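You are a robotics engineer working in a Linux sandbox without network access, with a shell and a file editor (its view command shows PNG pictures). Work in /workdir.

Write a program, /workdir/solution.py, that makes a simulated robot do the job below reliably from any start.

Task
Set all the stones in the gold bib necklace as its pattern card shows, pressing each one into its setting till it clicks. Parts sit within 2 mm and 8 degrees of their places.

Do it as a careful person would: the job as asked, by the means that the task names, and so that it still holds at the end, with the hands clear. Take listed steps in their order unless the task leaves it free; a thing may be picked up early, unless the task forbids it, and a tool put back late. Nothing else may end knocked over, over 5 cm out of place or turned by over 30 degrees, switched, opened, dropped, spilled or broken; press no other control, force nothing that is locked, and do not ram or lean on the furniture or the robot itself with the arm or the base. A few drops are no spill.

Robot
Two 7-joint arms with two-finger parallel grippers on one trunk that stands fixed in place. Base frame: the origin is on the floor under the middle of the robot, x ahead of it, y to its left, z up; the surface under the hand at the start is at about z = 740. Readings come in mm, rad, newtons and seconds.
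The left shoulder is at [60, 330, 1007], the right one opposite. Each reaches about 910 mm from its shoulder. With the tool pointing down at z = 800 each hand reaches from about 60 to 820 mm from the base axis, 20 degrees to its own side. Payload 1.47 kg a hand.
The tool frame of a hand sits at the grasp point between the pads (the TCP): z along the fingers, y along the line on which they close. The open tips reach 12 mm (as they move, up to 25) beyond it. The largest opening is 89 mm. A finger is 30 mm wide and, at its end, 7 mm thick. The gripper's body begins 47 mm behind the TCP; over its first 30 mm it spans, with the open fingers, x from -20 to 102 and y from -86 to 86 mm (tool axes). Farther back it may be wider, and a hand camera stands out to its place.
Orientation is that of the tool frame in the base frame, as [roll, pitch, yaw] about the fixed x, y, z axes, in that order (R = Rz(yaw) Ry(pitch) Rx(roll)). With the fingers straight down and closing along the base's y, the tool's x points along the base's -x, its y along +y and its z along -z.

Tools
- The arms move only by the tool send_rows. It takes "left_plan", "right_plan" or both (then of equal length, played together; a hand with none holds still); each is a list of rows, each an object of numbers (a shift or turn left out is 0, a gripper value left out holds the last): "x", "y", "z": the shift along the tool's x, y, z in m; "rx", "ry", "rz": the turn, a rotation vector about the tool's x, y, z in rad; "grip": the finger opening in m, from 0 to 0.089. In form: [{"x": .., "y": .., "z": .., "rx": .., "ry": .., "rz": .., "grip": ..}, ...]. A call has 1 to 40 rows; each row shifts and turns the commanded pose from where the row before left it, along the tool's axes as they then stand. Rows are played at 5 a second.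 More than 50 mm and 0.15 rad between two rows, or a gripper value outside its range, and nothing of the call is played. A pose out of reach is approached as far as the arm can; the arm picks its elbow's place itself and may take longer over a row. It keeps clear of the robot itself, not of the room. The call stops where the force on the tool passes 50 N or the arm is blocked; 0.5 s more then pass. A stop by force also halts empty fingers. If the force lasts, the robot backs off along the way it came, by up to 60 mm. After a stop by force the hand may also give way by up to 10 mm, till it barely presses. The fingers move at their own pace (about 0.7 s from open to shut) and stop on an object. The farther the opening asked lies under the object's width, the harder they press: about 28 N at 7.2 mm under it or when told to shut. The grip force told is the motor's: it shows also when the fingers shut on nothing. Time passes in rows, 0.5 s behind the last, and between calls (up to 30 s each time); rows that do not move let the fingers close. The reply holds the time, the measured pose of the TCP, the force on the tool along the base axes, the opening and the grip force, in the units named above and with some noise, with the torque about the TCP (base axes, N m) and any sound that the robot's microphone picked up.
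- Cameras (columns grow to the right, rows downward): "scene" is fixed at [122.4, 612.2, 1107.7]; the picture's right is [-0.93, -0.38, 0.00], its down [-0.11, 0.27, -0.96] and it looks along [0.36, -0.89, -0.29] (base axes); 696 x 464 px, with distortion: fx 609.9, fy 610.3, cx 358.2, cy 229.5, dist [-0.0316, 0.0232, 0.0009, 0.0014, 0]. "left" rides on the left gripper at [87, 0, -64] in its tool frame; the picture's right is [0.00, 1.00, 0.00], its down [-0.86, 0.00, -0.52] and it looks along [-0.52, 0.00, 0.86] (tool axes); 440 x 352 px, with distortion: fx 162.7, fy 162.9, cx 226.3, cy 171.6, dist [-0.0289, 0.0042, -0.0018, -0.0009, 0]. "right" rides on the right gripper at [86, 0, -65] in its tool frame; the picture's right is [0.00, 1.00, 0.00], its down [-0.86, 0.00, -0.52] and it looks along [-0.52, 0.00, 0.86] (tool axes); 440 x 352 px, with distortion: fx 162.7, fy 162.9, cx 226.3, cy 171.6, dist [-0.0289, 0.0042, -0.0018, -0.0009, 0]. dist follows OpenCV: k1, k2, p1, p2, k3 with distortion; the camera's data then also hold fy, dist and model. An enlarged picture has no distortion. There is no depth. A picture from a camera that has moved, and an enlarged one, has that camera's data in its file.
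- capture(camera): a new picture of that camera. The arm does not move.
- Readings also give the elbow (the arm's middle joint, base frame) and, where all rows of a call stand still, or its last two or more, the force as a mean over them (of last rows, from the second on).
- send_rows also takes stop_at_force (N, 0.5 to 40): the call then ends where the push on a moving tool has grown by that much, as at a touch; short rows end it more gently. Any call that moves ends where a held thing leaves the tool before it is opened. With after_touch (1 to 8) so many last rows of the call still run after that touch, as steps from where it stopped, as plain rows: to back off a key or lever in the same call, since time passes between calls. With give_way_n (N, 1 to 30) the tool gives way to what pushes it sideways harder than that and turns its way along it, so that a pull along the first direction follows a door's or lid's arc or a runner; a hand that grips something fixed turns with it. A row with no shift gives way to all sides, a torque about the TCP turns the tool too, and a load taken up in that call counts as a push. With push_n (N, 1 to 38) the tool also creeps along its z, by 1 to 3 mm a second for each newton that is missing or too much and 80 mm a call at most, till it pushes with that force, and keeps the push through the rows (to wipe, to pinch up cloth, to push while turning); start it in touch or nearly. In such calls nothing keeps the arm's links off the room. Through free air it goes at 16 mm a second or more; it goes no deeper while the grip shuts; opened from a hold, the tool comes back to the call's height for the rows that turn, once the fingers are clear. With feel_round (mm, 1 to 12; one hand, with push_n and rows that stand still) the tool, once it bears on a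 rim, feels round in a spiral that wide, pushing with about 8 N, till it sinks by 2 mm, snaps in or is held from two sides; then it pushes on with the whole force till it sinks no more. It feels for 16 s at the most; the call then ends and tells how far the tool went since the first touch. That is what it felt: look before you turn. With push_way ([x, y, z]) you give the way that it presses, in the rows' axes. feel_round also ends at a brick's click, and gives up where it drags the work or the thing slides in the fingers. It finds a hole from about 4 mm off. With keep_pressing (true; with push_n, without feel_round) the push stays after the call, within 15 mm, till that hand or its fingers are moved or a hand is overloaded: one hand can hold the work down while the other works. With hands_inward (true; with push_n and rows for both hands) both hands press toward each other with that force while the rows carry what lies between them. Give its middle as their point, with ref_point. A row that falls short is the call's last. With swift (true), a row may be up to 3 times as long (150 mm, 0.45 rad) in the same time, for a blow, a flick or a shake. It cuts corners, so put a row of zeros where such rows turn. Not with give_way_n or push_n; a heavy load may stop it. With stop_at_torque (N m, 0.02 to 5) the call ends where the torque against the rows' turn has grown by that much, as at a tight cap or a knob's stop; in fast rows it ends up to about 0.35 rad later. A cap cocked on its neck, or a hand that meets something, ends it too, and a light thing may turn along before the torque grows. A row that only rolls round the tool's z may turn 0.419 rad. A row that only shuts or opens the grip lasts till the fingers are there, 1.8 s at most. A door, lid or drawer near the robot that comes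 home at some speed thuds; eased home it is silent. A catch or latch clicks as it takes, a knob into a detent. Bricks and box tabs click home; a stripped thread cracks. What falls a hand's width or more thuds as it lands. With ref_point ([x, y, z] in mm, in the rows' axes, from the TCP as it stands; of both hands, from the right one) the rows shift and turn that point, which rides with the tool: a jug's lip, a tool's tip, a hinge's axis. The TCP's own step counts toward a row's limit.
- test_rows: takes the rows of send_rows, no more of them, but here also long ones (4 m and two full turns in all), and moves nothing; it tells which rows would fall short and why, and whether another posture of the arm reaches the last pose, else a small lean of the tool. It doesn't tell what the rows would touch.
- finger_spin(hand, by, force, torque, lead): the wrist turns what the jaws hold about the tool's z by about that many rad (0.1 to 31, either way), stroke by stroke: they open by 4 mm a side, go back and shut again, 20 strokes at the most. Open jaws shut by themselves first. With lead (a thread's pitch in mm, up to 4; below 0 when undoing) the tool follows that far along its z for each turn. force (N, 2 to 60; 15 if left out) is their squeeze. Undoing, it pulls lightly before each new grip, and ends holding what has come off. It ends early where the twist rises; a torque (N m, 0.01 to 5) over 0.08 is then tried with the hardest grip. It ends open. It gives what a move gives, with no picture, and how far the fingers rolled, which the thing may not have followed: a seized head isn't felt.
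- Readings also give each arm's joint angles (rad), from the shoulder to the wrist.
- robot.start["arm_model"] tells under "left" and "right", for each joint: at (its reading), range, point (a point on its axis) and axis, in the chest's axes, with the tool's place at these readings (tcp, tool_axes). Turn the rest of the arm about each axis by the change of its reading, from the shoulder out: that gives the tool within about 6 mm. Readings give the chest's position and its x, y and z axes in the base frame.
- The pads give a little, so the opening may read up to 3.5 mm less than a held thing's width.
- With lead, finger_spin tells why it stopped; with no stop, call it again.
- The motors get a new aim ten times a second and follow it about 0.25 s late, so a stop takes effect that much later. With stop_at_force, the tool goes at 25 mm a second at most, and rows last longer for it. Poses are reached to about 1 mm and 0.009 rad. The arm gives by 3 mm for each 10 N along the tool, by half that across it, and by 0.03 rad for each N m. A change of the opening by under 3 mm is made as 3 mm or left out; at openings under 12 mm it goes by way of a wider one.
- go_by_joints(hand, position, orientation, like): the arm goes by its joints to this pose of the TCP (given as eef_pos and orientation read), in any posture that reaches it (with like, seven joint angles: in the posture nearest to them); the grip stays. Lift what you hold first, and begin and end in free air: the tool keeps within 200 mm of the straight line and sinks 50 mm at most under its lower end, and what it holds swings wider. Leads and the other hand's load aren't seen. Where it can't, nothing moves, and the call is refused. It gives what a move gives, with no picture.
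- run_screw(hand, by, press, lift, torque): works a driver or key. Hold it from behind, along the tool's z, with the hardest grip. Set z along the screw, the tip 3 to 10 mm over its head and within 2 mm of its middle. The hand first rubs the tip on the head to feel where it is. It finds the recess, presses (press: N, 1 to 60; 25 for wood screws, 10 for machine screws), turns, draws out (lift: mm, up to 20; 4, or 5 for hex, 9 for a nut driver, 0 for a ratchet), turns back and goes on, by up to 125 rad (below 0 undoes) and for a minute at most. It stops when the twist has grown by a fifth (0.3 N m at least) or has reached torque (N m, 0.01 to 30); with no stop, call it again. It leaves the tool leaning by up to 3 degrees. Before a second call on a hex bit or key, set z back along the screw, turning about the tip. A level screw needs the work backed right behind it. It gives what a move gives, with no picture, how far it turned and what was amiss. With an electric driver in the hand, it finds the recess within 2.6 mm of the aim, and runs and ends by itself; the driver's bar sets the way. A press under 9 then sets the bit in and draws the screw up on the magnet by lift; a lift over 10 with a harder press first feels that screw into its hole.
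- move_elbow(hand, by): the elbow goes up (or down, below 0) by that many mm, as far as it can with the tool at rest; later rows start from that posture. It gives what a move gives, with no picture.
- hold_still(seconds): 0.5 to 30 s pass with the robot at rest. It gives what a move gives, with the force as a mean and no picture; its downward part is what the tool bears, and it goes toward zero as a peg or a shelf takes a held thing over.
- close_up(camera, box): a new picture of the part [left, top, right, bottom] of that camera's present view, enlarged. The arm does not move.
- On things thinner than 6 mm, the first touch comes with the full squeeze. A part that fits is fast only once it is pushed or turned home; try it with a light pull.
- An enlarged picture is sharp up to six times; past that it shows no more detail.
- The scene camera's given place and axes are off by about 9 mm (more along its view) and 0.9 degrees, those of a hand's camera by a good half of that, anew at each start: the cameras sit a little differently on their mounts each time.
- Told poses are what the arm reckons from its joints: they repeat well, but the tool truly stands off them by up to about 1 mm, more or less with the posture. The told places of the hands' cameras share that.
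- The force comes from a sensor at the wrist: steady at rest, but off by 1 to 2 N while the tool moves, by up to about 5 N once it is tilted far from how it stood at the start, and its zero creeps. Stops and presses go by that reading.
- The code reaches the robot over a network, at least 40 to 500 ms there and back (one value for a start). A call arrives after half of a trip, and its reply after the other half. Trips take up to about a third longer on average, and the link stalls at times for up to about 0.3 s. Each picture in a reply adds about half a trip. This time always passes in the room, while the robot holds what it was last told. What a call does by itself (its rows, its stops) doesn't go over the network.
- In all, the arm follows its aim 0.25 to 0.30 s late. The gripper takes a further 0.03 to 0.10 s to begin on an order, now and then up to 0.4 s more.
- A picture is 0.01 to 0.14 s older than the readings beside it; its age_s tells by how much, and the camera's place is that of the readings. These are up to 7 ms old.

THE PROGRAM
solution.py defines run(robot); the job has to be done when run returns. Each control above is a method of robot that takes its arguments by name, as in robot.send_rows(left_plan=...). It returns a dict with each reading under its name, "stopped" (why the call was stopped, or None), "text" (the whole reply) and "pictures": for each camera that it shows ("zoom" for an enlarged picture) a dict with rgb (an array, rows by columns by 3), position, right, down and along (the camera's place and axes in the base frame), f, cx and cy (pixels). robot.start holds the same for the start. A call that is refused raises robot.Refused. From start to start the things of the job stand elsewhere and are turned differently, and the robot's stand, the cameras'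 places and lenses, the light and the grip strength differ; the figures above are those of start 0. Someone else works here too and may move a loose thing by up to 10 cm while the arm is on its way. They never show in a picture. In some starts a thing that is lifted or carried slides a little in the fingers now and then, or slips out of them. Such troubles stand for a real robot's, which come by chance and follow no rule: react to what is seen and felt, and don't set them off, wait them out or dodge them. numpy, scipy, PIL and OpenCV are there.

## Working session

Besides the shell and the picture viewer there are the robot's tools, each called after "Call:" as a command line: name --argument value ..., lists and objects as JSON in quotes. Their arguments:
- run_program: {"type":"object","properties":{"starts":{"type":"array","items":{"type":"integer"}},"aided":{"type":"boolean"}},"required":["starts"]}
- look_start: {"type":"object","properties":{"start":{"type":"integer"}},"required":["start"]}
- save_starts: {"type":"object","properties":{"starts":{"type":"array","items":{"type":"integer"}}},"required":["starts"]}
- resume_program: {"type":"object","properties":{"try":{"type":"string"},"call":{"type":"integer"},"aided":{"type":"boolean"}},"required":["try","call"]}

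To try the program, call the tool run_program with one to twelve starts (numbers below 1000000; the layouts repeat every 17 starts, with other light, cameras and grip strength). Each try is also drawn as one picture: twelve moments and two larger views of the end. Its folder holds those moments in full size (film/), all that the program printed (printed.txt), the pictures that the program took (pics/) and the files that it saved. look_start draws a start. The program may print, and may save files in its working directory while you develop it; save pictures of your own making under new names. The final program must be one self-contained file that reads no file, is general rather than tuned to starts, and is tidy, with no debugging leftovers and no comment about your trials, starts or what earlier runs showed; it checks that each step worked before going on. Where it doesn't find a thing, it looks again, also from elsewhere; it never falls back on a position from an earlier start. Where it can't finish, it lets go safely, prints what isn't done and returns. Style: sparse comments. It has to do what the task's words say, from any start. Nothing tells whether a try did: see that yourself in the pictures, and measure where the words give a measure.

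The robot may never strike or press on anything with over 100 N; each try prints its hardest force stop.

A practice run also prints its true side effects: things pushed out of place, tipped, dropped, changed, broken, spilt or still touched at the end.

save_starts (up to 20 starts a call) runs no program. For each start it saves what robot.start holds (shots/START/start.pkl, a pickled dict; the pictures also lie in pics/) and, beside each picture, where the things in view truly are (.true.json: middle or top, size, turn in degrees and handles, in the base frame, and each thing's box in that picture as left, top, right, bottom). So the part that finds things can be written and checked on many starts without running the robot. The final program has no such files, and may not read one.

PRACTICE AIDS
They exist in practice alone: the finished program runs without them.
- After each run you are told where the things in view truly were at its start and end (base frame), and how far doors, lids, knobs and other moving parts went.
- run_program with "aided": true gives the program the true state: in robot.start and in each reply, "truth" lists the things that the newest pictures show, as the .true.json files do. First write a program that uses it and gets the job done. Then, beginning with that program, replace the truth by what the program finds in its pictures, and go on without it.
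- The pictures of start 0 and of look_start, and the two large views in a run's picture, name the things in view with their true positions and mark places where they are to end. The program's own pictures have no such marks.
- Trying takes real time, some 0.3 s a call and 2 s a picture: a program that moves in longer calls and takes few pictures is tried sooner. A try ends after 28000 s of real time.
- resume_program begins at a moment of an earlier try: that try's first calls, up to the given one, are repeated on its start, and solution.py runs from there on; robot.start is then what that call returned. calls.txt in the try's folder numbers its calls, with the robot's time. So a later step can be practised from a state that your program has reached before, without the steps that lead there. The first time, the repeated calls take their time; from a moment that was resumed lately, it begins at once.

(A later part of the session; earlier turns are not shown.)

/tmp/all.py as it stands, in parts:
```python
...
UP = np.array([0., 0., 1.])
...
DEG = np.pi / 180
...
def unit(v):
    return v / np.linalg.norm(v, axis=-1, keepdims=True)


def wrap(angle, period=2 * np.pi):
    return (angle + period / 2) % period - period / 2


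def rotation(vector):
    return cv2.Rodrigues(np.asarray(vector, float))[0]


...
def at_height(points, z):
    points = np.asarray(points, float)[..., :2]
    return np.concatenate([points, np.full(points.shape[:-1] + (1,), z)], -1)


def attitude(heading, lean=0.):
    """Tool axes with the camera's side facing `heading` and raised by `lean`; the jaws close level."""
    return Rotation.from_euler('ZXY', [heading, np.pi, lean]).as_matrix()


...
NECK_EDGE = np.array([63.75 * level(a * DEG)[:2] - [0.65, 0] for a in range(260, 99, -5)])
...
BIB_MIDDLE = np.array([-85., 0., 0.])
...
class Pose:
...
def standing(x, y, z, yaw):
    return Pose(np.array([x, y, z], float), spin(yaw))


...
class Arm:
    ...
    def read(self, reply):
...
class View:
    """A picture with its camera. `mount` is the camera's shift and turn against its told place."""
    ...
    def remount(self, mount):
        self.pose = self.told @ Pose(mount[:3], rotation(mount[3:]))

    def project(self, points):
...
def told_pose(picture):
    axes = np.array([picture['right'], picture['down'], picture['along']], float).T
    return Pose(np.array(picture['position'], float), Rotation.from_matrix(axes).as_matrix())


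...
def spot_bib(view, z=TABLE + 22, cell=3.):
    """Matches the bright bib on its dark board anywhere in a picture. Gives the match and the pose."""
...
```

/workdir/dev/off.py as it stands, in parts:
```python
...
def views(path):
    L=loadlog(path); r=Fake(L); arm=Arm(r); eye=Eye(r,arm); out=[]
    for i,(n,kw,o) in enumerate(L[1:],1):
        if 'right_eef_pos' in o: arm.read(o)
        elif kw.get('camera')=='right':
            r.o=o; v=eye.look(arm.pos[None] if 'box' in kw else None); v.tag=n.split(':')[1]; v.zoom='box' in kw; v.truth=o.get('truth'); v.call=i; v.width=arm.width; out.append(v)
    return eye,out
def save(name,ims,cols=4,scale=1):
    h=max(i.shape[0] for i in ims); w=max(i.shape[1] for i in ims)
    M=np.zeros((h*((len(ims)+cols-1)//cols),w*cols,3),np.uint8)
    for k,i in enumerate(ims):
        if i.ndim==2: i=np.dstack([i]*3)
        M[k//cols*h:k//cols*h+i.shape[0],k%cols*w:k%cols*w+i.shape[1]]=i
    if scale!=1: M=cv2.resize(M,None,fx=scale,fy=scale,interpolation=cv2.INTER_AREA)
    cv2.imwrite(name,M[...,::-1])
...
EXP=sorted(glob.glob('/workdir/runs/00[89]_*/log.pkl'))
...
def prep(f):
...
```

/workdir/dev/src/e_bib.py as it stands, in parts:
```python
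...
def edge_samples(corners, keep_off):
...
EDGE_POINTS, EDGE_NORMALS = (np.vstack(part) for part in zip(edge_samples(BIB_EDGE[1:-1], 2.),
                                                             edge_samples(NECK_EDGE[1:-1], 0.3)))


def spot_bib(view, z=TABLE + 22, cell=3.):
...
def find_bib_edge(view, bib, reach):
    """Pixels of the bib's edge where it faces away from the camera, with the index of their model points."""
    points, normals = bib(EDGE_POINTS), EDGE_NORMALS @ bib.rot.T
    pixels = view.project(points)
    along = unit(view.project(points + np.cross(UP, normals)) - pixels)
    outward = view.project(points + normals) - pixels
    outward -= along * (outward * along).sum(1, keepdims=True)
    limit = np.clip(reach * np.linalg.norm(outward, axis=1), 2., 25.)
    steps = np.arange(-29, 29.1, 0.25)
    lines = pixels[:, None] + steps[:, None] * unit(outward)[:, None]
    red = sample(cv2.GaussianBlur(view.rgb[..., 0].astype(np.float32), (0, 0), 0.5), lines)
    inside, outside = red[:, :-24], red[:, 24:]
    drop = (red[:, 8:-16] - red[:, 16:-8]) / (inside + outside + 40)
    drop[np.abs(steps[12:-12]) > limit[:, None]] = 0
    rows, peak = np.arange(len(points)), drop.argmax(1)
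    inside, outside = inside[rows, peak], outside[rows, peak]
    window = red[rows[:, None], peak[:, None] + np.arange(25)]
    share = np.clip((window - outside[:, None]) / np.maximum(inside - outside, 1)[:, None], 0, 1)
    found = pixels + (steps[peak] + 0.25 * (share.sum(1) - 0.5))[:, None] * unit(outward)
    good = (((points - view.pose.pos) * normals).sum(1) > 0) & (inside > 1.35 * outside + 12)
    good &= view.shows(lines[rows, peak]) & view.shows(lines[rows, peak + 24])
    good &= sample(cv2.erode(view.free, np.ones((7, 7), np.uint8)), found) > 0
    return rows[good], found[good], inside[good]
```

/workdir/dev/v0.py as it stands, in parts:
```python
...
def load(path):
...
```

View /workdir/start0/pics/000_scene.png

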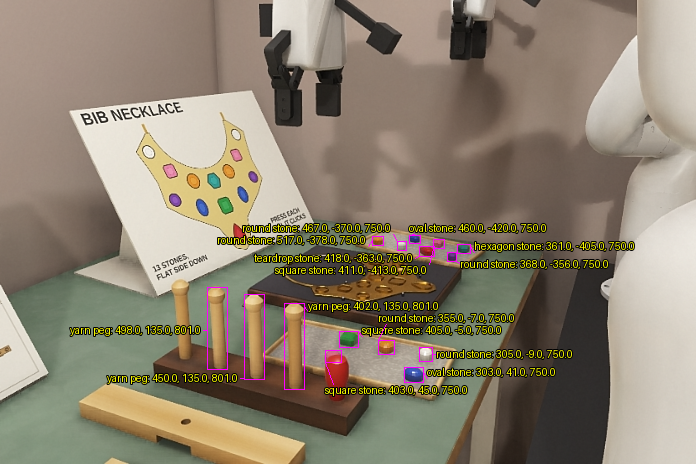

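```bash
cd /workdir; ls runs shots; ls runs/009*/ | head -40; cat dev/t5.py; cat dev/t6.py; python3 - <<'E'
import pickle,json,glob
S=pickle.load(open(sorted(glob.glob('shots/*/start.pkl'))[0],'rb'))
print(S.keys()); print(S['arm_model']['right'])
E
```

```text
runs:
002_start12
003_start13
004_start13
005_start13
006_start14
007_start13
008_start15
009_start33
009_start40
009_start61
009_start80

shots:
0
1
10
11
12
13
14
15
16
2
3
4
5
6
7
8
9
runs/009_start33/:
cal.pkl
calls.txt
film
film.png
log.pkl
pics
printed.txt
solution.py

runs/009_start40/:
cal.pkl
calls.txt
film
film.png
log.pkl
pics
printed.txt
solution.py

runs/009_start61/:
cal.pkl
calls.txt
film
film.png
log.pkl
pics
printed.txt
solution.py

runs/009_start80/:
cal.pkl
calls.txt
film
film.png
log.pkl
pics
printed.txt
solution.py
exec(open('dev/off.py').read())
F=pickle.load(open('/tmp/fits.pkl','rb')); D=[]
for f in EXP:
    V,T,bib=prep(f); V={v.call:v for v in V}
    for g,call,name,s,pos,rot,P in F:
        if g==f: D.append([Edges(V[call]),[c for c in CUTS if c.name==name][0],Pose(pos,rot),P,f])
def total(make,items):
    cuts={}; s=0
    for E,c,p,_,_ in items:
        if c.name not in cuts: cuts[c.name]=make(c)
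        s+=E.score(cuts[c.name],p)
    return s/len(items)
def mk(c,crown,out=None):
    global CROWN
    CROWN=((0,1),(crown[0],crown[5]),(crown[1],crown[2]),(crown[3],crown[4]))
    return Cut(c.name,c.outline if out is None else out,round(2*np.pi/c.period),[0])
x=np.array([7.2,10.2,.8,12,.52,1.])
half=TEARDROP.outline[:8].copy()
for it in range(3):
    x=optimize.minimize(lambda x:-total(lambda c:mk(c,x),D[::2]),x,method='Nelder-Mead',options=dict(initial_simplex=np.vstack([x,x+np.diag([.1,.1,.01,.1,.01,.005])]),xatol=.002,fatol=1e-4,maxfev=200)).x
    TD=[d for d in D if d[1].name=='teardrop']
    def hh(h):
        h=h.reshape(-1,2).copy(); h[[0,-1],1]=0; return mirrored(h)
    half=optimize.minimize(lambda h:-total(lambda c:mk(c,x,hh(h)),TD),half.ravel(),method='Powell',options=dict(xtol=.05,ftol=1e-3,direc=np.eye(16)*.1,maxfev=600)).x
    for d in D:
        d[1]=mk(d[1],x,hh(half) if d[1].name=='teardrop' else None); s,d[2]=d[0].refine(d[1],d[2],'xyrd')
    print(x,total(lambda c:c,D),total(lambda c:c,TD),hh(half)[:8].round(2).tolist())
for n,h in(('small square',8),('big square',10)):
    print([round(total(lambda c:mk(c,x,square(h,k)),[d for d in D if d[1].name==n]),3) for k in(.66,.68,.7,.72,.74)])
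for c in CUTS:
    e=np.array([d[2].pos-d[3] for d in D if d[1].name==c.name]); print(c.name,e.mean(0),e.std(0))
for f in EXP:
    e=np.array([d[2].pos-d[3] for d in D if d[4]==f]); print(e.mean(0),e.std(0))
ims=[cv2.resize(drawfit(d[0].view,d[1],d[2])[90:310,100:380],None,fx=2,fy=2) for d in TD]
save('/tmp/m.png',ims[:6],3)
exec(open('dev/off.py').read())
ims=[]
for f in EXP:
    V,T,bib=prep(f); t0=time.time(); rs=[]
    for v in V:
        if v.tag in('card','first','survey'):
            r=read_card(v.rgb); rs.append(r)
            if r is not None: print(v.tag,v.zoom,round(read_card.dbg[0],2),r[1][[0,7,9,11,12]].round(2).tolist()); ims.append(read_card.dbg[1])
    print(f[23:25],[r is not None for r in rs],round(time.time()-t0,1))
    r=([a for a in rs if a]+[(np.array([1,.95,.9]),)])[0]
    out=[];fp=[]
    for v in V:
        if v.tag!='tile': continue
        px,c=blobs(v,752); E=Edges(v)
        for p,cc in zip(px,c):
            P=v.ground(p,751)-7*UP; d=[np.hypot(*(np.array(t['centre'][:2])-P[:2])) for t in T]; t=T[int(np.argmin(d))]
            if (p<18).any() or (p>[422,333]).any(): continue
            if min(d)<13:
                s,po=E.find(cutof(t),P,7); out.append(f"{cutof(t).name[:7]} c{cc:.2f} d{min(d):.0f} {s:.2f}")
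            elif cc>.12:
                fits=[E.find(k,P,7) for k in CUTS]; sc=[a[0] for a in fits]; k=int(np.argmax(sc))
                fp.append(f'{cc:.2f}:{sc[k]:.2f}'+(str((100*tint(colour_of(v,CUTS[k],fits[k][1]),r[0])).astype(int).tolist())+CUTS[k].name if sc[k]>.27 else ''))
    print('  ',' | '.join(out)); print('   false',len(fp),' '.join(a for a in fp if '[' in a))
save('/tmp/m.png',ims,6,1)
dict_keys(['stopped', 'text', 'clock', 'left_eef_pos', 'left_orientation', 'left_contact_force', 'left_torque', 'left_gripper_width', 'left_gripper_force', 'left_joint angles', 'left_elbow', 'right_eef_pos', 'right_orientation', 'right_contact_force', 'right_torque', 'right_gripper_width', 'right_gripper_force', 'right_joint angles', 'right_elbow', 'chest position', 'chest axes', 'pictures', 'arm_model'])
{'at': [-1.00967, -0.73985, 0.57352, 2.17922, 0.37437, 1.6153, 2.59356], 'range': [[-3.05433, 3.05433], [-2.02458, 2.05949], [-3.05433, 3.05433], [-0.05236, 3.15905], [-3.05433, 3.05433], [-1.65806, 3.10669], [-3.05433, 3.05433]], 'point': [[60.0, -330.0, 0.0], [60.0, -330.0, 0.0], [-45.1, -162.8, 216.4], [-3.7, -175.2, 246.1], [300.6, -327.5, 332.8], [300.6, -327.5, 332.8], [365.3, -367.1, 235.6]], 'axis': [[0.0, 0.0, 1.0], [0.8466, 0.5322, 0.0], [-0.3588, 0.5708, 0.7386], [0.4978, 0.7863, -0.3658], [0.853, -0.5202, 0.0425], [0.5207, 0.8537, -0.0005], [-0.0018, 0.0006, -1.0]], 'slides': [False, False, False, False, False, False, False], 'tcp': [365.1, -367.0, 85.8], 'tool_axes': [[-1.0, -0.0003, 0.0018], [-0.0003, 1.0, 0.0006], [-0.0018, 0.0006, -1.0]]}
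```

```bash
cd /workdir; python3 - <<'E'
import pickle,json,glob,numpy as np
for s in range(17):
    T={}
    for f in glob.glob(f'shots/{s}/pics/*.true.json'):
        J=json.load(open(f)); J=J if isinstance(J,list) else J.get('things',J)
        for t in J:
            T[(t['name'],tuple(t.get('centre',t.get('top',[]))))]=t
    st=[t for t in T.values() if t['name'].endswith(' stone')]
    print(s,len(st),[(t['name'],t.get('centre'),t.get('size')) for t in T.values() if ('bib' in t['name'] or 'tray' in t['name'] or 'board' in t['name'] or 'neck' in t['name'])])
print(st[0]); print(sorted({k[0] for k in T}))
E
python3 - <<'E'
import pickle,glob,numpy as np
for f in sorted(glob.glob('/workdir/runs/009_start[34]*/log.pkl')):
    L=pickle.load(open(f,'rb')); print(f)
    for n,kw,o in L[:40]:
        if 'right_elbow' in o and 'left_plan' not in kw: print(np.round(o['right_eef_pos']),np.round(o['right_joint angles'],2),np.round(o['right_elbow']))
E
```

```text
0 13 []
1 13 []
2 13 []
3 13 []
4 13 []
5 13 []
6 13 []
7 13 []
8 13 []
9 13 []
10 13 [('stone tray', [520.0, -397.0, 744.0], [110.0, 215.0, 9.0])]
11 13 []
12 13 [('stone tray', [617.0, -369.0, 744.0], [110.0, 215.0, 9.0]), ('bib necklace', [666.0, -175.0, 763.0], [186.0, 247.0, 7.0])]
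13 13 [('bib necklace', [616.0, -225.0, 763.0], [186.0, 247.0, 7.0])]
14 13 []
15 13 [('stone tray', [373.0, -375.0, 744.0], [110.0, 215.0, 9.0])]
16 13 []
{'name': 'teardrop stone', 'centre': [587.0, -432.0, 750.0], 'size': [20.0, 28.0, 12.0], 'yaw': -90.0, 'tilt': 0, 'foot_top_z': [744.0, 756.0], 'box': [24, 170, 36, 181]}
['hexagon stone', 'oval stone', 'round stone', 'square stone', 'teardrop stone', 'winding handle', 'yarn peg']
/workdir/runs/009_start33/log.pkl
[ 411. -381. 1020.] [-1.   -0.57  0.69  2.28  0.36  1.34  2.66] [  21. -208. 1276.]
[ 450. -200. 1030.] [-0.82 -0.45  0.96  2.09  0.38  1.34  2.66] [  23. -227. 1284.]
[ 450. -200. 1030.] [-0.33 -0.28  0.58  2.1   0.15  1.28  0.19] [  33. -291. 1301.]
[ 440. -200. 1050.] [-0.23 -0.74  0.55  2.54  0.32  0.76  0.11] [ -95. -266. 1253.]
[ 640. -225. 1020.] [-0.57  0.06  0.78  2.05 -0.27  0.54  0.4 ] [ 125. -328. 1297.]
[ 785. -224. 1120.] [-0.36  0.46  0.68  1.44 -0.7   0.64  0.57] [ 227. -358. 1252.]
[ 670. -226. 1023.] [-0.27  0.62  0.72  1.15 -0.4   1.5   0.37] [ 265. -351. 1221.]
[ 634. -225.  917.] [-0.42  0.54  0.76  1.61 -0.4   1.15  0.43] [ 242. -372. 1239.]
[ 684. -184.  847.] [-0.04  0.74  0.39  1.38 -0.3   1.08  1.96] [ 294. -320. 1190.]
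[ 635. -224.  847.] [-0.41  0.63  0.72  1.69 -0.48  1.    0.48] [ 262. -380. 1220.]
[ 685. -265.  848.] [-0.53  0.89  0.94  1.43 -0.74  1.19 -1.07] [ 295. -419. 1167.]
[ 685. -265.  918.] [-0.52  0.81  0.97  1.34 -0.66  1.32 -1.12] [ 283. -408. 1188.]
[ 685. -185.  917.] [-0.06  0.69  0.44  1.27 -0.29  1.24  1.95] [ 283. -322. 1204.]
[ 684. -225.  852.] [-0.13  0.71  0.4   1.43 -0.29  1.07  1.9 ] [ 288. -339. 1198.]
[ 685. -225.  853.] [-0.18  0.9   0.76  1.26 -0.9   1.42 -0.9 ] [ 315. -340. 1160.]
[ 589. -386.  848.] [-0.7   0.5   0.81  1.92 -0.83  1.06 -1.02] [ 216. -411. 1247.]
[ 588. -385.  803.] [-0.65  0.58  0.75  1.94 -0.92  1.   -0.96] [ 235. -418. 1231.]
/workdir/runs/009_start40/log.pkl
[ 453. -418. 1011.] [-1.1  -0.36  0.77  2.17  0.26  1.25  2.69] [  62. -253. 1294.]
[ 450. -200. 1030.] [-0.83 -0.45  0.97  2.09  0.38  1.34  2.66] [  23. -226. 1283.]
[ 450. -200. 1030.] [-0.34 -0.28  0.59  2.1   0.16  1.28  0.18] [  33. -289. 1301.]
[ 440. -200. 1050.] [-0.24 -0.74  0.56  2.54  0.32  0.77  0.12] [ -94. -264. 1253.]
[ 590. -276. 1020.] [-0.49 -0.18  0.59  2.26  0.08  0.49  0.06] [  66. -300. 1303.]
[ 735. -275. 1120.] [-0.46  0.2   0.59  1.74 -0.38  0.47  0.35] [ 164. -349. 1285.]
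[ 620. -276. 1022.] [-0.44  0.36  0.67  1.5  -0.22  1.36  0.24] [ 202. -361. 1267.]
[ 585. -276.  917.] [-0.48  0.29  0.65  1.89 -0.2   1.03  0.25] [ 185. -360. 1276.]
[ 635. -236.  847.] [-0.13  0.53  0.34  1.71 -0.22  0.94  1.87] [ 251. -336. 1235.]
[ 584. -275.  846.] [-0.48  0.41  0.64  1.96 -0.31  0.87  0.32] [ 212. -374. 1259.]
[ 634. -316.  847.] [-0.69  0.67  0.87  1.73 -0.58  1.02 -1.17] [ 246. -431. 1216.]
[ 635. -315.  917.] [-0.71  0.57  0.93  1.65 -0.49  1.16 -1.23] [ 228. -419. 1236.]
[ 635. -235.  917.] [-0.16  0.45  0.39  1.63 -0.18  1.1   1.86] [ 231. -338. 1250.]
[ 634. -275.  852.] [-0.23  0.51  0.39  1.74 -0.22  0.94  1.81] [ 245. -354. 1239.]
[ 634. -276.  852.] [-0.4   0.7   0.8   1.62 -0.86  1.27 -0.88] [ 273. -379. 1209.]
[ 562. -496.  845.] [-0.92  0.44  0.78  2.01 -0.84  0.93 -1.21] [ 184. -433. 1257.]
[ 562. -496.  800.] [-0.89  0.53  0.74  2.01 -0.96  0.89 -1.11] [ 203. -449. 1239.]
```

```bash
cd /workdir; sed -i '/read_card.dbg/d' dev/src/f_card.py; cat > dev/lay.py <<'E'
exec(open('dev/off.py').read())
import json
out={}
for s in range(17):
    S=pickle.load(open(f'shots/{s}/start.pkl','rb')); T={}
    for f in glob.glob(f'shots/{s}/pics/*.true.json'):
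        J=json.load(open(f)); J=J if isinstance(J,list) else J.get('things',J)
        for t in J: T[(t['name'],tuple(t.get('centre',t.get('top',[]))))]=t
    st=[t for t in T.values() if t['name'].endswith(' stone')]
    R=[]
    for c in ('left','right','scene'):
        p=S['pictures'][c]; v=View(p,told_pose(p),np.zeros(6)); v.free=np.ones(v.rgb.shape[:2],np.uint8)
        if c=='scene': continue
        R.append(spot_bib(v))
    m,b=max(R,key=lambda r:r[0]); O=np.array([round((b.pos[0]-20)/50)*50+20,round((b.pos[1]+25)/50)*50-25])
    out[s]=(O,st,[t for t in T.values() if t not in st])
    P=np.array([t['centre'][:2] for t in st])-O
    print(s,round(m,2),b.pos.round(),O,'R',P[P[:,1]<0].min(0),P[P[:,1]<0].max(0),(P[:,1]<0).sum(),'L',P[P[:,1]>0].min(0),P[P[:,1]>0].max(0),[(t['centre'][0]-O[0],t['centre'][1]-O[1]) for t in T.values() if t not in st][:2])
pickle.dump(out,open('dev/layouts.pkl','wb'))
E
python3 dev/lay.py
```

```text
0 0.92 [ 509. -177.  762.] [ 520 -175] R [-159. -245.] [  -3. -181.] 7 L [-217.  166.] [-67. 222.] [(np.float64(-70.0), np.float64(310.0)), (np.float64(-22.0), np.float64(310.0))]
1 0.84 [ 718. -166.  762.] [ 720 -175] R [-210. -215.] [ -59. -162.] 7 L [-161.  159.] [-11. 209.] [(np.float64(-166.0), np.float64(310.0)), (np.float64(-118.0), np.float64(310.0))]
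2 0.89 [ 719. -176.  762.] [ 720 -175] R [-156. -221.] [  -6. -165.] 7 L [-187.  160.] [-36. 211.] [(np.float64(-166.0), np.float64(310.0)), (np.float64(-118.0), np.float64(310.0))]
3 0.92 [ 611. -275.  762.] [ 620 -275] R [-161. -211.] [  -9. -157.] 7 L [-200.  165.] [-51. 230.] [(np.float64(-118.0), np.float64(310.0)), (np.float64(-70.0), np.float64(310.0))]
4 0.75 [ 705. -175.  762.] [ 720 -175] R [-182. -209.] [ -32. -159.] 7 L [-183.  157.] [-34. 222.] [(np.float64(-166.0), np.float64(310.0)), (np.float64(-118.0), np.float64(310.0))]
5 0.7 [ 714. -180.  762.] [ 720 -175] R [-148. -226.] [   4. -171.] 7 L [-209.  176.] [-55. 233.] [(np.float64(-166.0), np.float64(310.0)), (np.float64(-118.0), np.float64(310.0))]
6 0.66 [ 715. -260.  762.] [ 720 -275] R [-157. -233.] [  -2. -172.] 7 L [-226.  171.] [-76. 227.] [(np.float64(-166.0), np.float64(310.0)), (np.float64(-118.0), np.float64(310.0))]
7 0.93 [ 721. -278.  762.] [ 720 -275] R [-199. -219.] [ -49. -164.] 7 L [-193.  169.] [-41. 223.] [(np.float64(-118.0), np.float64(310.0)), (np.float64(-166.0), np.float64(310.0))]
8 0.93 [ 616. -184.  762.] [ 620 -175] R [-189. -228.] [ -33. -160.] 7 L [-181.  163.] [-31. 215.] [(np.float64(-118.0), np.float64(310.0)), (np.float64(-70.0), np.float64(310.0))]
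9 0.92 [ 664. -225.  762.] [ 670 -225] R [-172. -234.] [ -22. -176.] 7 L [-183.  160.] [-32. 211.] [(np.float64(-118.0), np.float64(310.0)), (np.float64(-166.0), np.float64(310.0))]
10 0.91 [ 675. -167.  762.] [ 670 -175] R [-226. -253.] [ -77. -191.] 7 L [-190.  167.] [-37. 225.] [(np.float64(-150.0), np.float64(-222.0)), (np.float64(-118.0), np.float64(310.0))]
11 0.91 [ 666. -181.  762.] [ 670 -175] R [ -89. -241.] [  65. -182.] 7 L [-203.  169.] [-53. 222.] [(np.float64(-118.0), np.float64(310.0)), (np.float64(-166.0), np.float64(310.0))]
12 0.9 [ 709. -174.  762.] [ 720 -175] R [-181. -222.] [ -26. -159.] 7 L [-154.  166.] [  0. 226.] [(np.float64(-103.0), np.float64(-194.0)), (np.float64(-54.0), np.float64(0.0))]
13 0.92 [ 672. -232.  762.] [ 670 -225] R [-204. -257.] [ -54. -206.] 7 L [-183.  155.] [-35. 225.] [(np.float64(-118.0), np.float64(310.0)), (np.float64(-166.0), np.float64(310.0))]
14 0.91 [ 668. -274.  762.] [ 670 -275] R [-232. -227.] [ -75. -155.] 7 L [-229.  162.] [-79. 215.] [(np.float64(-118.0), np.float64(310.0)), (np.float64(-166.0), np.float64(310.0))]
15 0.93 [ 521. -172.  762.] [ 520 -175] R [-224. -227.] [ -69. -167.] 7 L [-181.  170.] [-30. 223.] [(np.float64(-147.0), np.float64(-200.0)), (np.float64(-118.0), np.float64(310.0))]
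16 0.56 [ 769. -224.  762.] [ 770 -225] R [-234. -257.] [ -83. -207.] 7 L [-159.  181.] [ -7. 235.] [(np.float64(-166.0), np.float64(310.0)), (np.float64(-118.0), np.float64(310.0))]
```

```bash
cd /workdir; cat > /tmp/a.py <<'E'
exec(open('dev/off.py').read())
V,T,bib=prep(EXP[1])
ims=[v.rgb for v in V if v.tag=='cal'][:6]+[v.rgb for v in V if v.tag=='tile'][:2]+[v.rgb for v in V if v.tag=='survey'][:1]
save('/tmp/m.png',ims,3)
E
python3 /tmp/a.py
```

```text
(no output)
```

View /tmp/m.png

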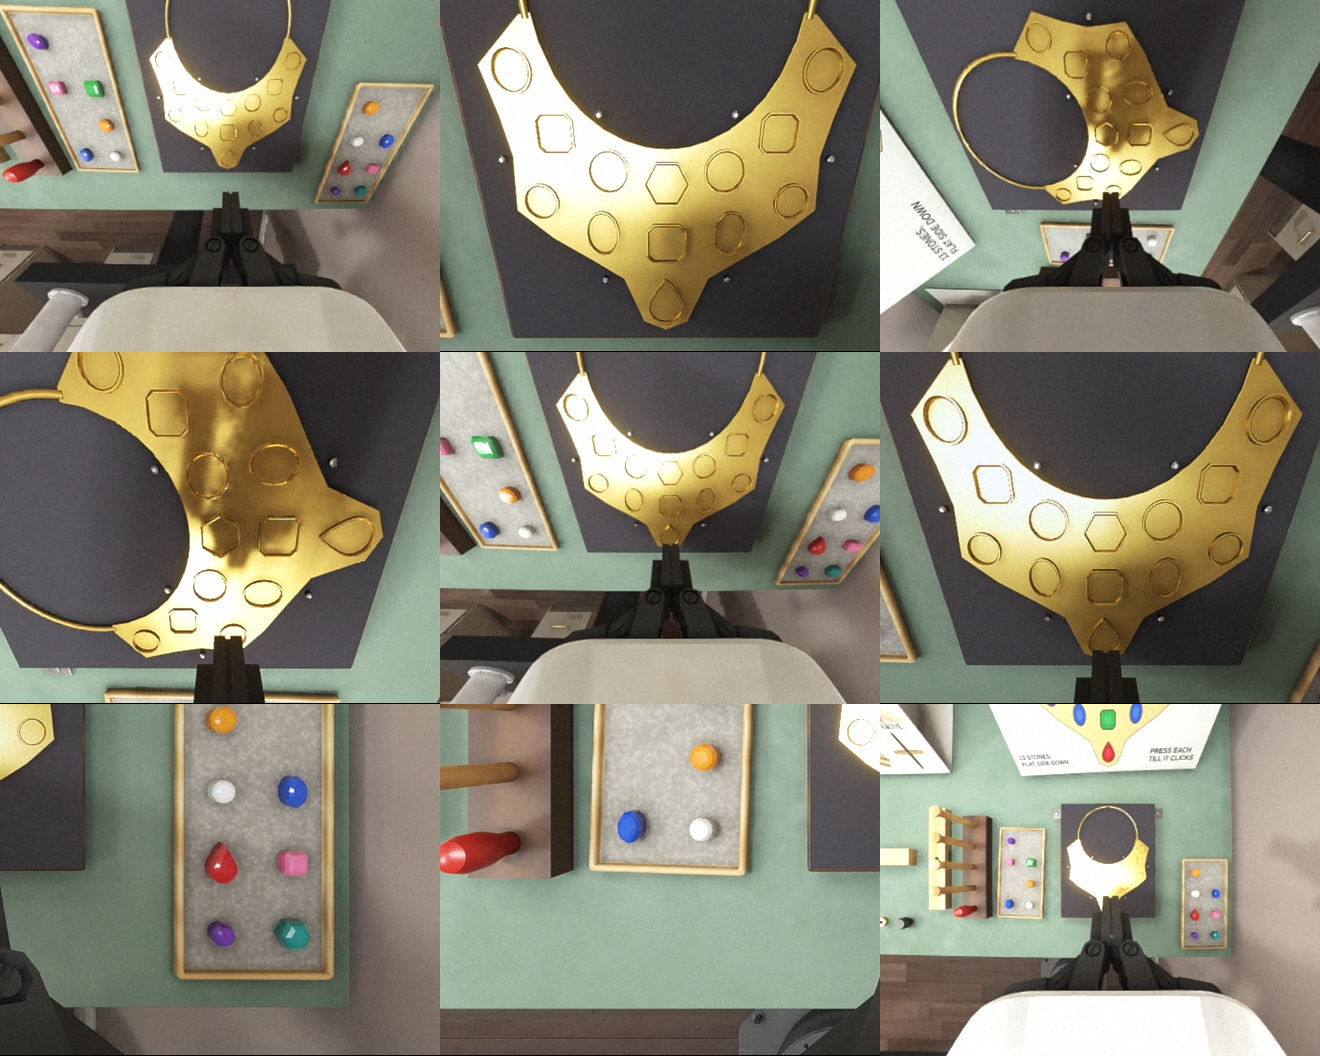

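```bash
cd /workdir; cat > dev/src/c_arm.py <<'E'

# ---------------------------------------------------------------- the arm
# An aim is [x, y, z, heading, lean] of the right hand.

TIP = 25.
CAMERA_AT = np.array([86.2, 0., -65.])
SHOULDER = np.array([60., -330., 1007.])
HEADING_LIMIT = 112 * DEG


def tool_at(aim):
    return Pose(np.array(aim[:3]), attitude(*aim[3:]))


def turn_between(first, second):
    return Rotation.from_matrix(first.T @ second).as_rotvec()


def steps_for(span, step):
    return int(np.ceil(max(np.linalg.norm(span[:3]) / step, np.hypot(*span[3:]) / 0.095, 1)))


class Linkage:
    """The arm's joints, to foresee where a move takes the elbow."""

    def __init__(self, start):
        model, chest = start['arm_model']['right'], np.array(start['chest position'])
        self.zero, self.limits = np.array(model['at']), np.array(model['range']).T
        self.points, self.axes = model['point'] + chest, unit(np.array(model['axis']))
        self.tool = Pose(model['tcp'] + chest, Rotation.from_matrix(np.transpose(model['tool_axes'])).as_matrix())
        self.elbow_limit = SHOULDER[1] + 5

    def place(self, joints):
        frame, points, axes = Pose(np.zeros(3), np.eye(3)), [], []
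        for point, axis, angle in zip(self.points, self.axes, joints - self.zero):
            points.append(frame(point))
            axes.append(frame.rot @ axis)
            turn = rotation(axis * angle)
            frame = frame @ Pose(point - turn @ point, turn)
        tool = frame @ self.tool
        return tool, np.hstack([np.cross(axes, tool.pos - points), axes]).T, points[3]

    def reach(self, joints, goal):
        for _ in range(2):
            tool, jacobian, _ = self.place(joints)
            change = np.linalg.pinv(jacobian) @ np.r_[goal.pos - tool.pos, tool.rot @ turn_between(tool.rot, goal.rot)]
            joints = joints + change / max(1., np.abs(change).max() / 0.4)
        return joints

    def ease(self, joints):
        """How far the elbow and the joints are from their limits, in mm or hundredths of a radian."""
        side = self.place(joints)[2][1]
        return min(side - self.elbow_limit, -120 - side, 100 * np.abs(joints - self.limits).min() - 5)

    def ease_along(self, joints, aims):
        worst = self.ease(joints)
        for start, goal in zip(aims, aims[1:]):
            for aim in np.linspace(start, goal, steps_for(goal - start, 20.) // 2 + 2)[1:]:
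                joints = self.reach(joints, tool_at(aim))
                worst = min(worst, self.ease(joints))
        return worst

    def swivel_for(self, joints, aims):
        """Postures through which to swing the elbow, the tool at rest, so that the way along the aims is easy."""
        best, swing = self.ease_along(joints, aims), []
        if best > 0:
            return swing
        best += 5
        tool, jacobian, _ = self.place(joints)
        for sign in (1, -1):
            way, postures = sign * np.linalg.svd(jacobian)[2][-1], [joints]
            while len(postures) < 12 and best < 20 and self.ease(postures[-1]) >= min(self.ease(joints), 0):
                idle = np.linalg.svd(self.place(postures[-1])[1])[2][-1]
                way = idle * np.sign(idle @ way)
                postures.append(self.reach(postures[-1] + 0.2 * way, tool))
                ease = self.ease_along(postures[-1], aims)
                if ease > best:
                    best, swing = ease + 2, postures[1:]
        return swing


class Arm:
    def __init__(self, robot):
        self.robot = robot
        self.linkage = Linkage(robot.start)
        self.clicked = False
        self.read(robot.start)
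        self.adopt_reading()

    def read(self, reply):
        self.pos = np.array(reply['right_eef_pos'], float)
        self.rot = Rotation.from_euler('xyz', reply['right_orientation']).as_matrix()
        self.force = np.array(reply.get('right_mean force', reply['right_contact_force']), float)
        self.width = reply['right_gripper_width']
        self.joints = np.array(reply['right_joint angles'])
        self.clicked |= any(sound in str(reply.get('heard')) for sound in ('snap', 'click'))

    def adopt_reading(self):
        heading = np.arctan2(self.rot[0, 1], -self.rot[1, 1])
        heading = wrap(heading + self.joints[6]) - self.joints[6]
        self.aim = np.r_[self.pos, heading, np.arctan2(self.rot[2, 0], -self.rot[2, 2])]
        self.aim_rot = self.rot

    def move(self, goal, grip=None, step=30., feel=None, rest=0):
        """Goes in a straight line. Returns False if the move was stopped or fell short."""
        start, span = self.aim, goal - self.aim
        shares = np.linspace(0, 1, steps_for(span, step) + 1)[1:]
        if not feel:
            shares = shares ** 2 * (3 - 2 * shares)
        rows = []
        for share in np.r_[shares, np.ones(rest)]:
            aim = start + share * span
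            rot = attitude(*aim[3:])
            change = np.r_[self.aim_rot.T @ (aim - self.aim)[:3] / 1000, turn_between(self.aim_rot, rot)]
            rows.append(dict(zip(('x', 'y', 'z', 'rx', 'ry', 'rz'), change.round(7).tolist())))
            if grip is not None:
                rows[-1]['grip'] = float(np.clip(grip, 0, 88)) / 1000
            self.aim, self.aim_rot = aim, rot
        options = {'stop_at_force': feel} if feel else {}
        for first in range(0, len(rows), 40):
            reply = self.robot.send_rows(right_plan=rows[first:first + 40], **options)
            self.read(reply)
            if reply['stopped']:
                break
        if reply['stopped'] and "row's line" in reply['stopped'] and not span[3:].any():
            way = unit(span[:3])
            self.aim = np.r_[start[:3] + way * (way @ (self.pos - start[:3])), start[3:]]
        elif (reply['stopped'] or np.linalg.norm(self.pos - goal[:3]) > 3 + 0.6 * np.linalg.norm(self.force)
              or np.linalg.norm(turn_between(self.rot, self.aim_rot)) > 0.05):
            self.adopt_reading()
        else:
            return True
        return False

    def go(self, *aims, grip=None):
        """Goes through free air along the aims, with the elbow kept in."""
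        aims = [self.aim] + [np.array(aim, float) for aim in aims]
        for posture in self.linkage.swivel_for(self.joints, aims):
            try:
                self.read(self.robot.go_by_joints(
                    hand='right', position=self.aim[:3].tolist(), like=posture.tolist(),
                    orientation=Rotation.from_matrix(self.aim_rot).as_euler('xyz').tolist()))
            except self.robot.Refused:
                break
        for aim in aims[1:-1]:
            if np.abs(aim - self.aim).max() > 0.01 and not self.move(aim, grip):
                return False
        return self.move(aims[-1], grip, rest=1)

    def shift(self, by, **options):
        return self.move(self.aim + np.r_[by, 0, 0], **options)

    def grip(self, width):
        return self.move(self.aim, width, rest=2)

    def touch(self, depth, force=3., step=1.):
        """Sinks by up to `depth`; tells whether it met something."""
        return not self.shift(-depth * UP, step=step, feel=force)

    def settle(self, pos, within=0.3):
        """Works off the joints' play until the tool stands over `pos`."""
        for _ in range(5):
            miss = at_height(pos - self.pos, 0.)
            if np.linalg.norm(miss) < within:
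                break
            self.shift(0.8 * miss)
E
cat >> dev/src/e_bib.py <<'E'


def edge_misses(view, bib, index, pixels):
    points = bib(EDGE_POINTS[index])
    seen = view.project(points)
    along = unit(view.project(points + 0.1 * np.cross(UP, EDGE_NORMALS[index] @ bib.rot.T)) - seen)
    return ((pixels - seen) * along[:, ::-1] * [-1, 1]).sum(1) - EDGE_GLOW


def fit_bib(views, bib, mount, reaches, calibrate=False):
    """Fits the bib's place, and with `calibrate` the camera's mount, to the bib's edge in the views.

    Gives both, and the number of edge points that agree in the poorest view.
    """
    def apply(values):
        for view in views:
            view.remount(mount + values[3:9] * [1, 1, 1, 0.01, 0.01, 0.01])
        return [standing(*(bib.pos + np.r_[values[:2], 0] + sway), bib.yaw + values[2] / 100)
                for sway in values[9:].reshape(-1, 3)]

    def misses(values):
        return [edge_misses(view, pose, *edge) for view, pose, edge in zip(views, apply(values), edges)]

    def cost(values):
        miss = np.concatenate(misses(values)) / (reach / 2)
        priors = np.r_[0.1, 0.1, 0.1, np.repeat([0.1, 0.5] if calibrate else [1e3, 1e3], 3),
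                       np.full(3 * len(views), 3. if reach < 2 else 100.)]
        return np.r_[np.sign(miss) * np.sqrt(np.log1p(miss ** 2)) * reach / 2, priors * values]

    values = np.zeros(9 + 3 * len(views))
    for reach in reaches:
        edges = [find_bib_edge(view, pose, reach) for view, pose in zip(views, apply(values))]
        values = optimize.least_squares(cost, values, max_nfev=15).x
    agreeing = min((np.abs(miss) < 0.7).sum() for miss in misses(values))
    fitted = standing(*(bib.pos + np.r_[values[:2], 0]), bib.yaw + values[2] / 100)
    return fitted, mount + values[3:9] * [1, 1, 1, 0.01, 0.01, 0.01], agreeing
E
python3 - <<'E'
import re
p='/workdir/dev/src/e_bib.py'; s=open(p).read()
s=s.replace("return rows[good], found[good], inside[good]","return rows[good], found[good]")
s=s.replace("edge_samples(NECK_EDGE[1:-1], 0.3)))\n","edge_samples(NECK_EDGE[1:-1], 0.3)))\nEDGE_GLOW = 0.28  # pixels by which a bright edge seems to stand out\n")
open(p,'w').write(s)
E
cat > /tmp/a.py <<'E'
exec(open('dev/off.py').read())
for f in EXP:
    eye,V=views(f)
    A=np.concatenate([np.c_[v.tool.rot,np.eye(3)] for v in V]); O=np.array([v.told.pos-v.tool(CAMERA_AT) for v in V])
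    ab=np.linalg.lstsq(A,O.ravel(),rcond=None)[0]; b=ab[3:]
    C=[v for v in V if v.tag=='cal' and v.zoom]
    A2=np.concatenate([np.c_[v.tool.rot,np.eye(3)] for v in V[:1]+C]); O2=np.array([v.told.pos-v.tool(CAMERA_AT) for v in V[:1]+C])
    print(ab,np.linalg.lstsq(A2,O2.ravel(),rcond=None)[0],np.abs(A@ab-O.ravel()).max())
    for v in V: v.told.pos-=b
    m,bib=spot_bib(V[0]); bib.pos[2]=763; t0=time.time()
    B,M,n=fit_bib(C,bib,np.zeros(6),(14,8,4,2,1,1),True); x=pickle.load(open(f[:-7]+'cal.pkl','rb'))
    print(B.pos,B.yaw,M,n,round(time.time()-t0,1),'old',x[:9])
    for v in C:
        B2,_,n=fit_bib([v],standing(*(B.pos+[1.5,-1,0]),B.yaw+.01),M,(3,1.5,1)); print('   ',B2(BIB_MIDDLE)-B(BIB_MIDDLE),round(B2.yaw-B.yaw,4),n,end='')
    print()
E
python3 /tmp/a.py
```

```text
[ 0.183  0.026  0.486  0.85  -0.497  0.25 ] [ 0.049  0.098  0.859  0.848 -0.47   0.522] 0.4899295097368671
[ 520.002 -175.363  763.   ] -0.0012569733419306916 [-3.036 -0.069 -0.91   0.007 -0.002  0.002] 268 1.1 old [  -3.008   -0.052   -0.896    0.007   -0.002    0.002  520.01  -175.307   -0.001]
    [-0.045  0.029  0.   ] -0.0001 330    [ 0.087 -0.105  0.   ] -0.0004 297    [0.    0.029 0.   ] -0.0004 293    [ 0.11  -0.114  0.   ] 0.0008 269    [-0.04   0.074  0.   ] 0.0008 320    [-0.07   0.047  0.   ] -0.0002 348
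[-0.738  0.029  1.72   0.725  0.676  0.005] [-0.696  0.006  1.339  0.774  0.671 -0.375] 0.3929077547462687
[ 770.057 -225.183  763.   ] -0.002247919984196476 [ -2.773   1.331 -13.568   0.007  -0.001   0.001] 288 1.9 old [  -2.708    1.402  -13.641    0.007   -0.001    0.001  770.06  -225.187   -0.002]
    [-0.195 -0.002  0.   ] 0.0 330    [ 0.231 -0.066  0.   ] -0.0006 290    [-0.024  0.009  0.   ] -0.0003 301    [ 0.031 -0.13   0.   ] 0.0007 290    [0.101 0.192 0.   ] 0.0007 330    [-0.1   -0.011  0.   ] -0.0005 326
[ 0.201  0.034  0.382 -0.573  0.814 -0.081] [ 0.281  0.004  0.841 -0.643  0.832  0.304] 0.42643898828796456
[ 720.193 -274.397  763.   ] -0.0010032026054326215 [-2.599  3.507  5.977  0.009 -0.006  0.009] 289 1.2 old [  -2.568    3.592    5.858    0.009   -0.006    0.009  720.19  -274.378   -0.001]
    [0.048 0.163 0.   ] -0.0001 330    [-0.007 -0.091  0.   ] 0.0002 293    [-0.124  0.07   0.   ] 0.0002 289    [ 0.012 -0.024  0.   ] -0.0002 310    [ 0.144 -0.056  0.   ] 0.0001 341    [-0.075 -0.069  0.   ] -0.0002 345
[ 0.163 -0.071  0.279 -0.614  0.784 -0.029] [ 0.373 -0.14   0.456 -0.748  0.845  0.212] 0.6177971990932152
[ 669.951 -174.273  763.   ] 0.0010501428510383784 [-4.953 -6.151 -5.783  0.003 -0.015  0.006] 263 1.3 old [  -5.061   -6.189   -5.738    0.003   -0.015    0.005  669.969 -174.185    0.002]
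    [0.037 0.119 0.   ] 0.0001 330    [0.131 0.07  0.   ] -0.001 262    [-0.089  0.004  0.   ] -0.0003 294    [-0.169 -0.313  0.   ] 0.0005 316    [0.209 0.216 0.   ] 0.0011 340    [-0.051 -0.075  0.   ] -0.0004 328
[ 0.191  0.153  0.382 -0.605  0.262  0.047] [ 0.386  0.05   0.466 -0.728  0.183 -0.001] 0.6010711677361911
[ 720.08  -175.231  763.   ] -0.005406185572133626 [ 2.979  5.325  0.118 -0.004 -0.001  0.001] 279 1.5 old [   3.023    5.28     0.123   -0.005   -0.002    0.002  720.068 -175.325   -0.006]
    [ 0.006 -0.037  0.   ] 0.0001 330    [-0.11   0.205  0.   ] 0.0002 313    [-0.054 -0.085  0.   ] -0.0004 309    [-0.173  0.082  0.   ] -0.0003 279    [0.152 0.066 0.   ] 0.0001 336    [ 0.165 -0.223  0.   ] 0.0001 348
```

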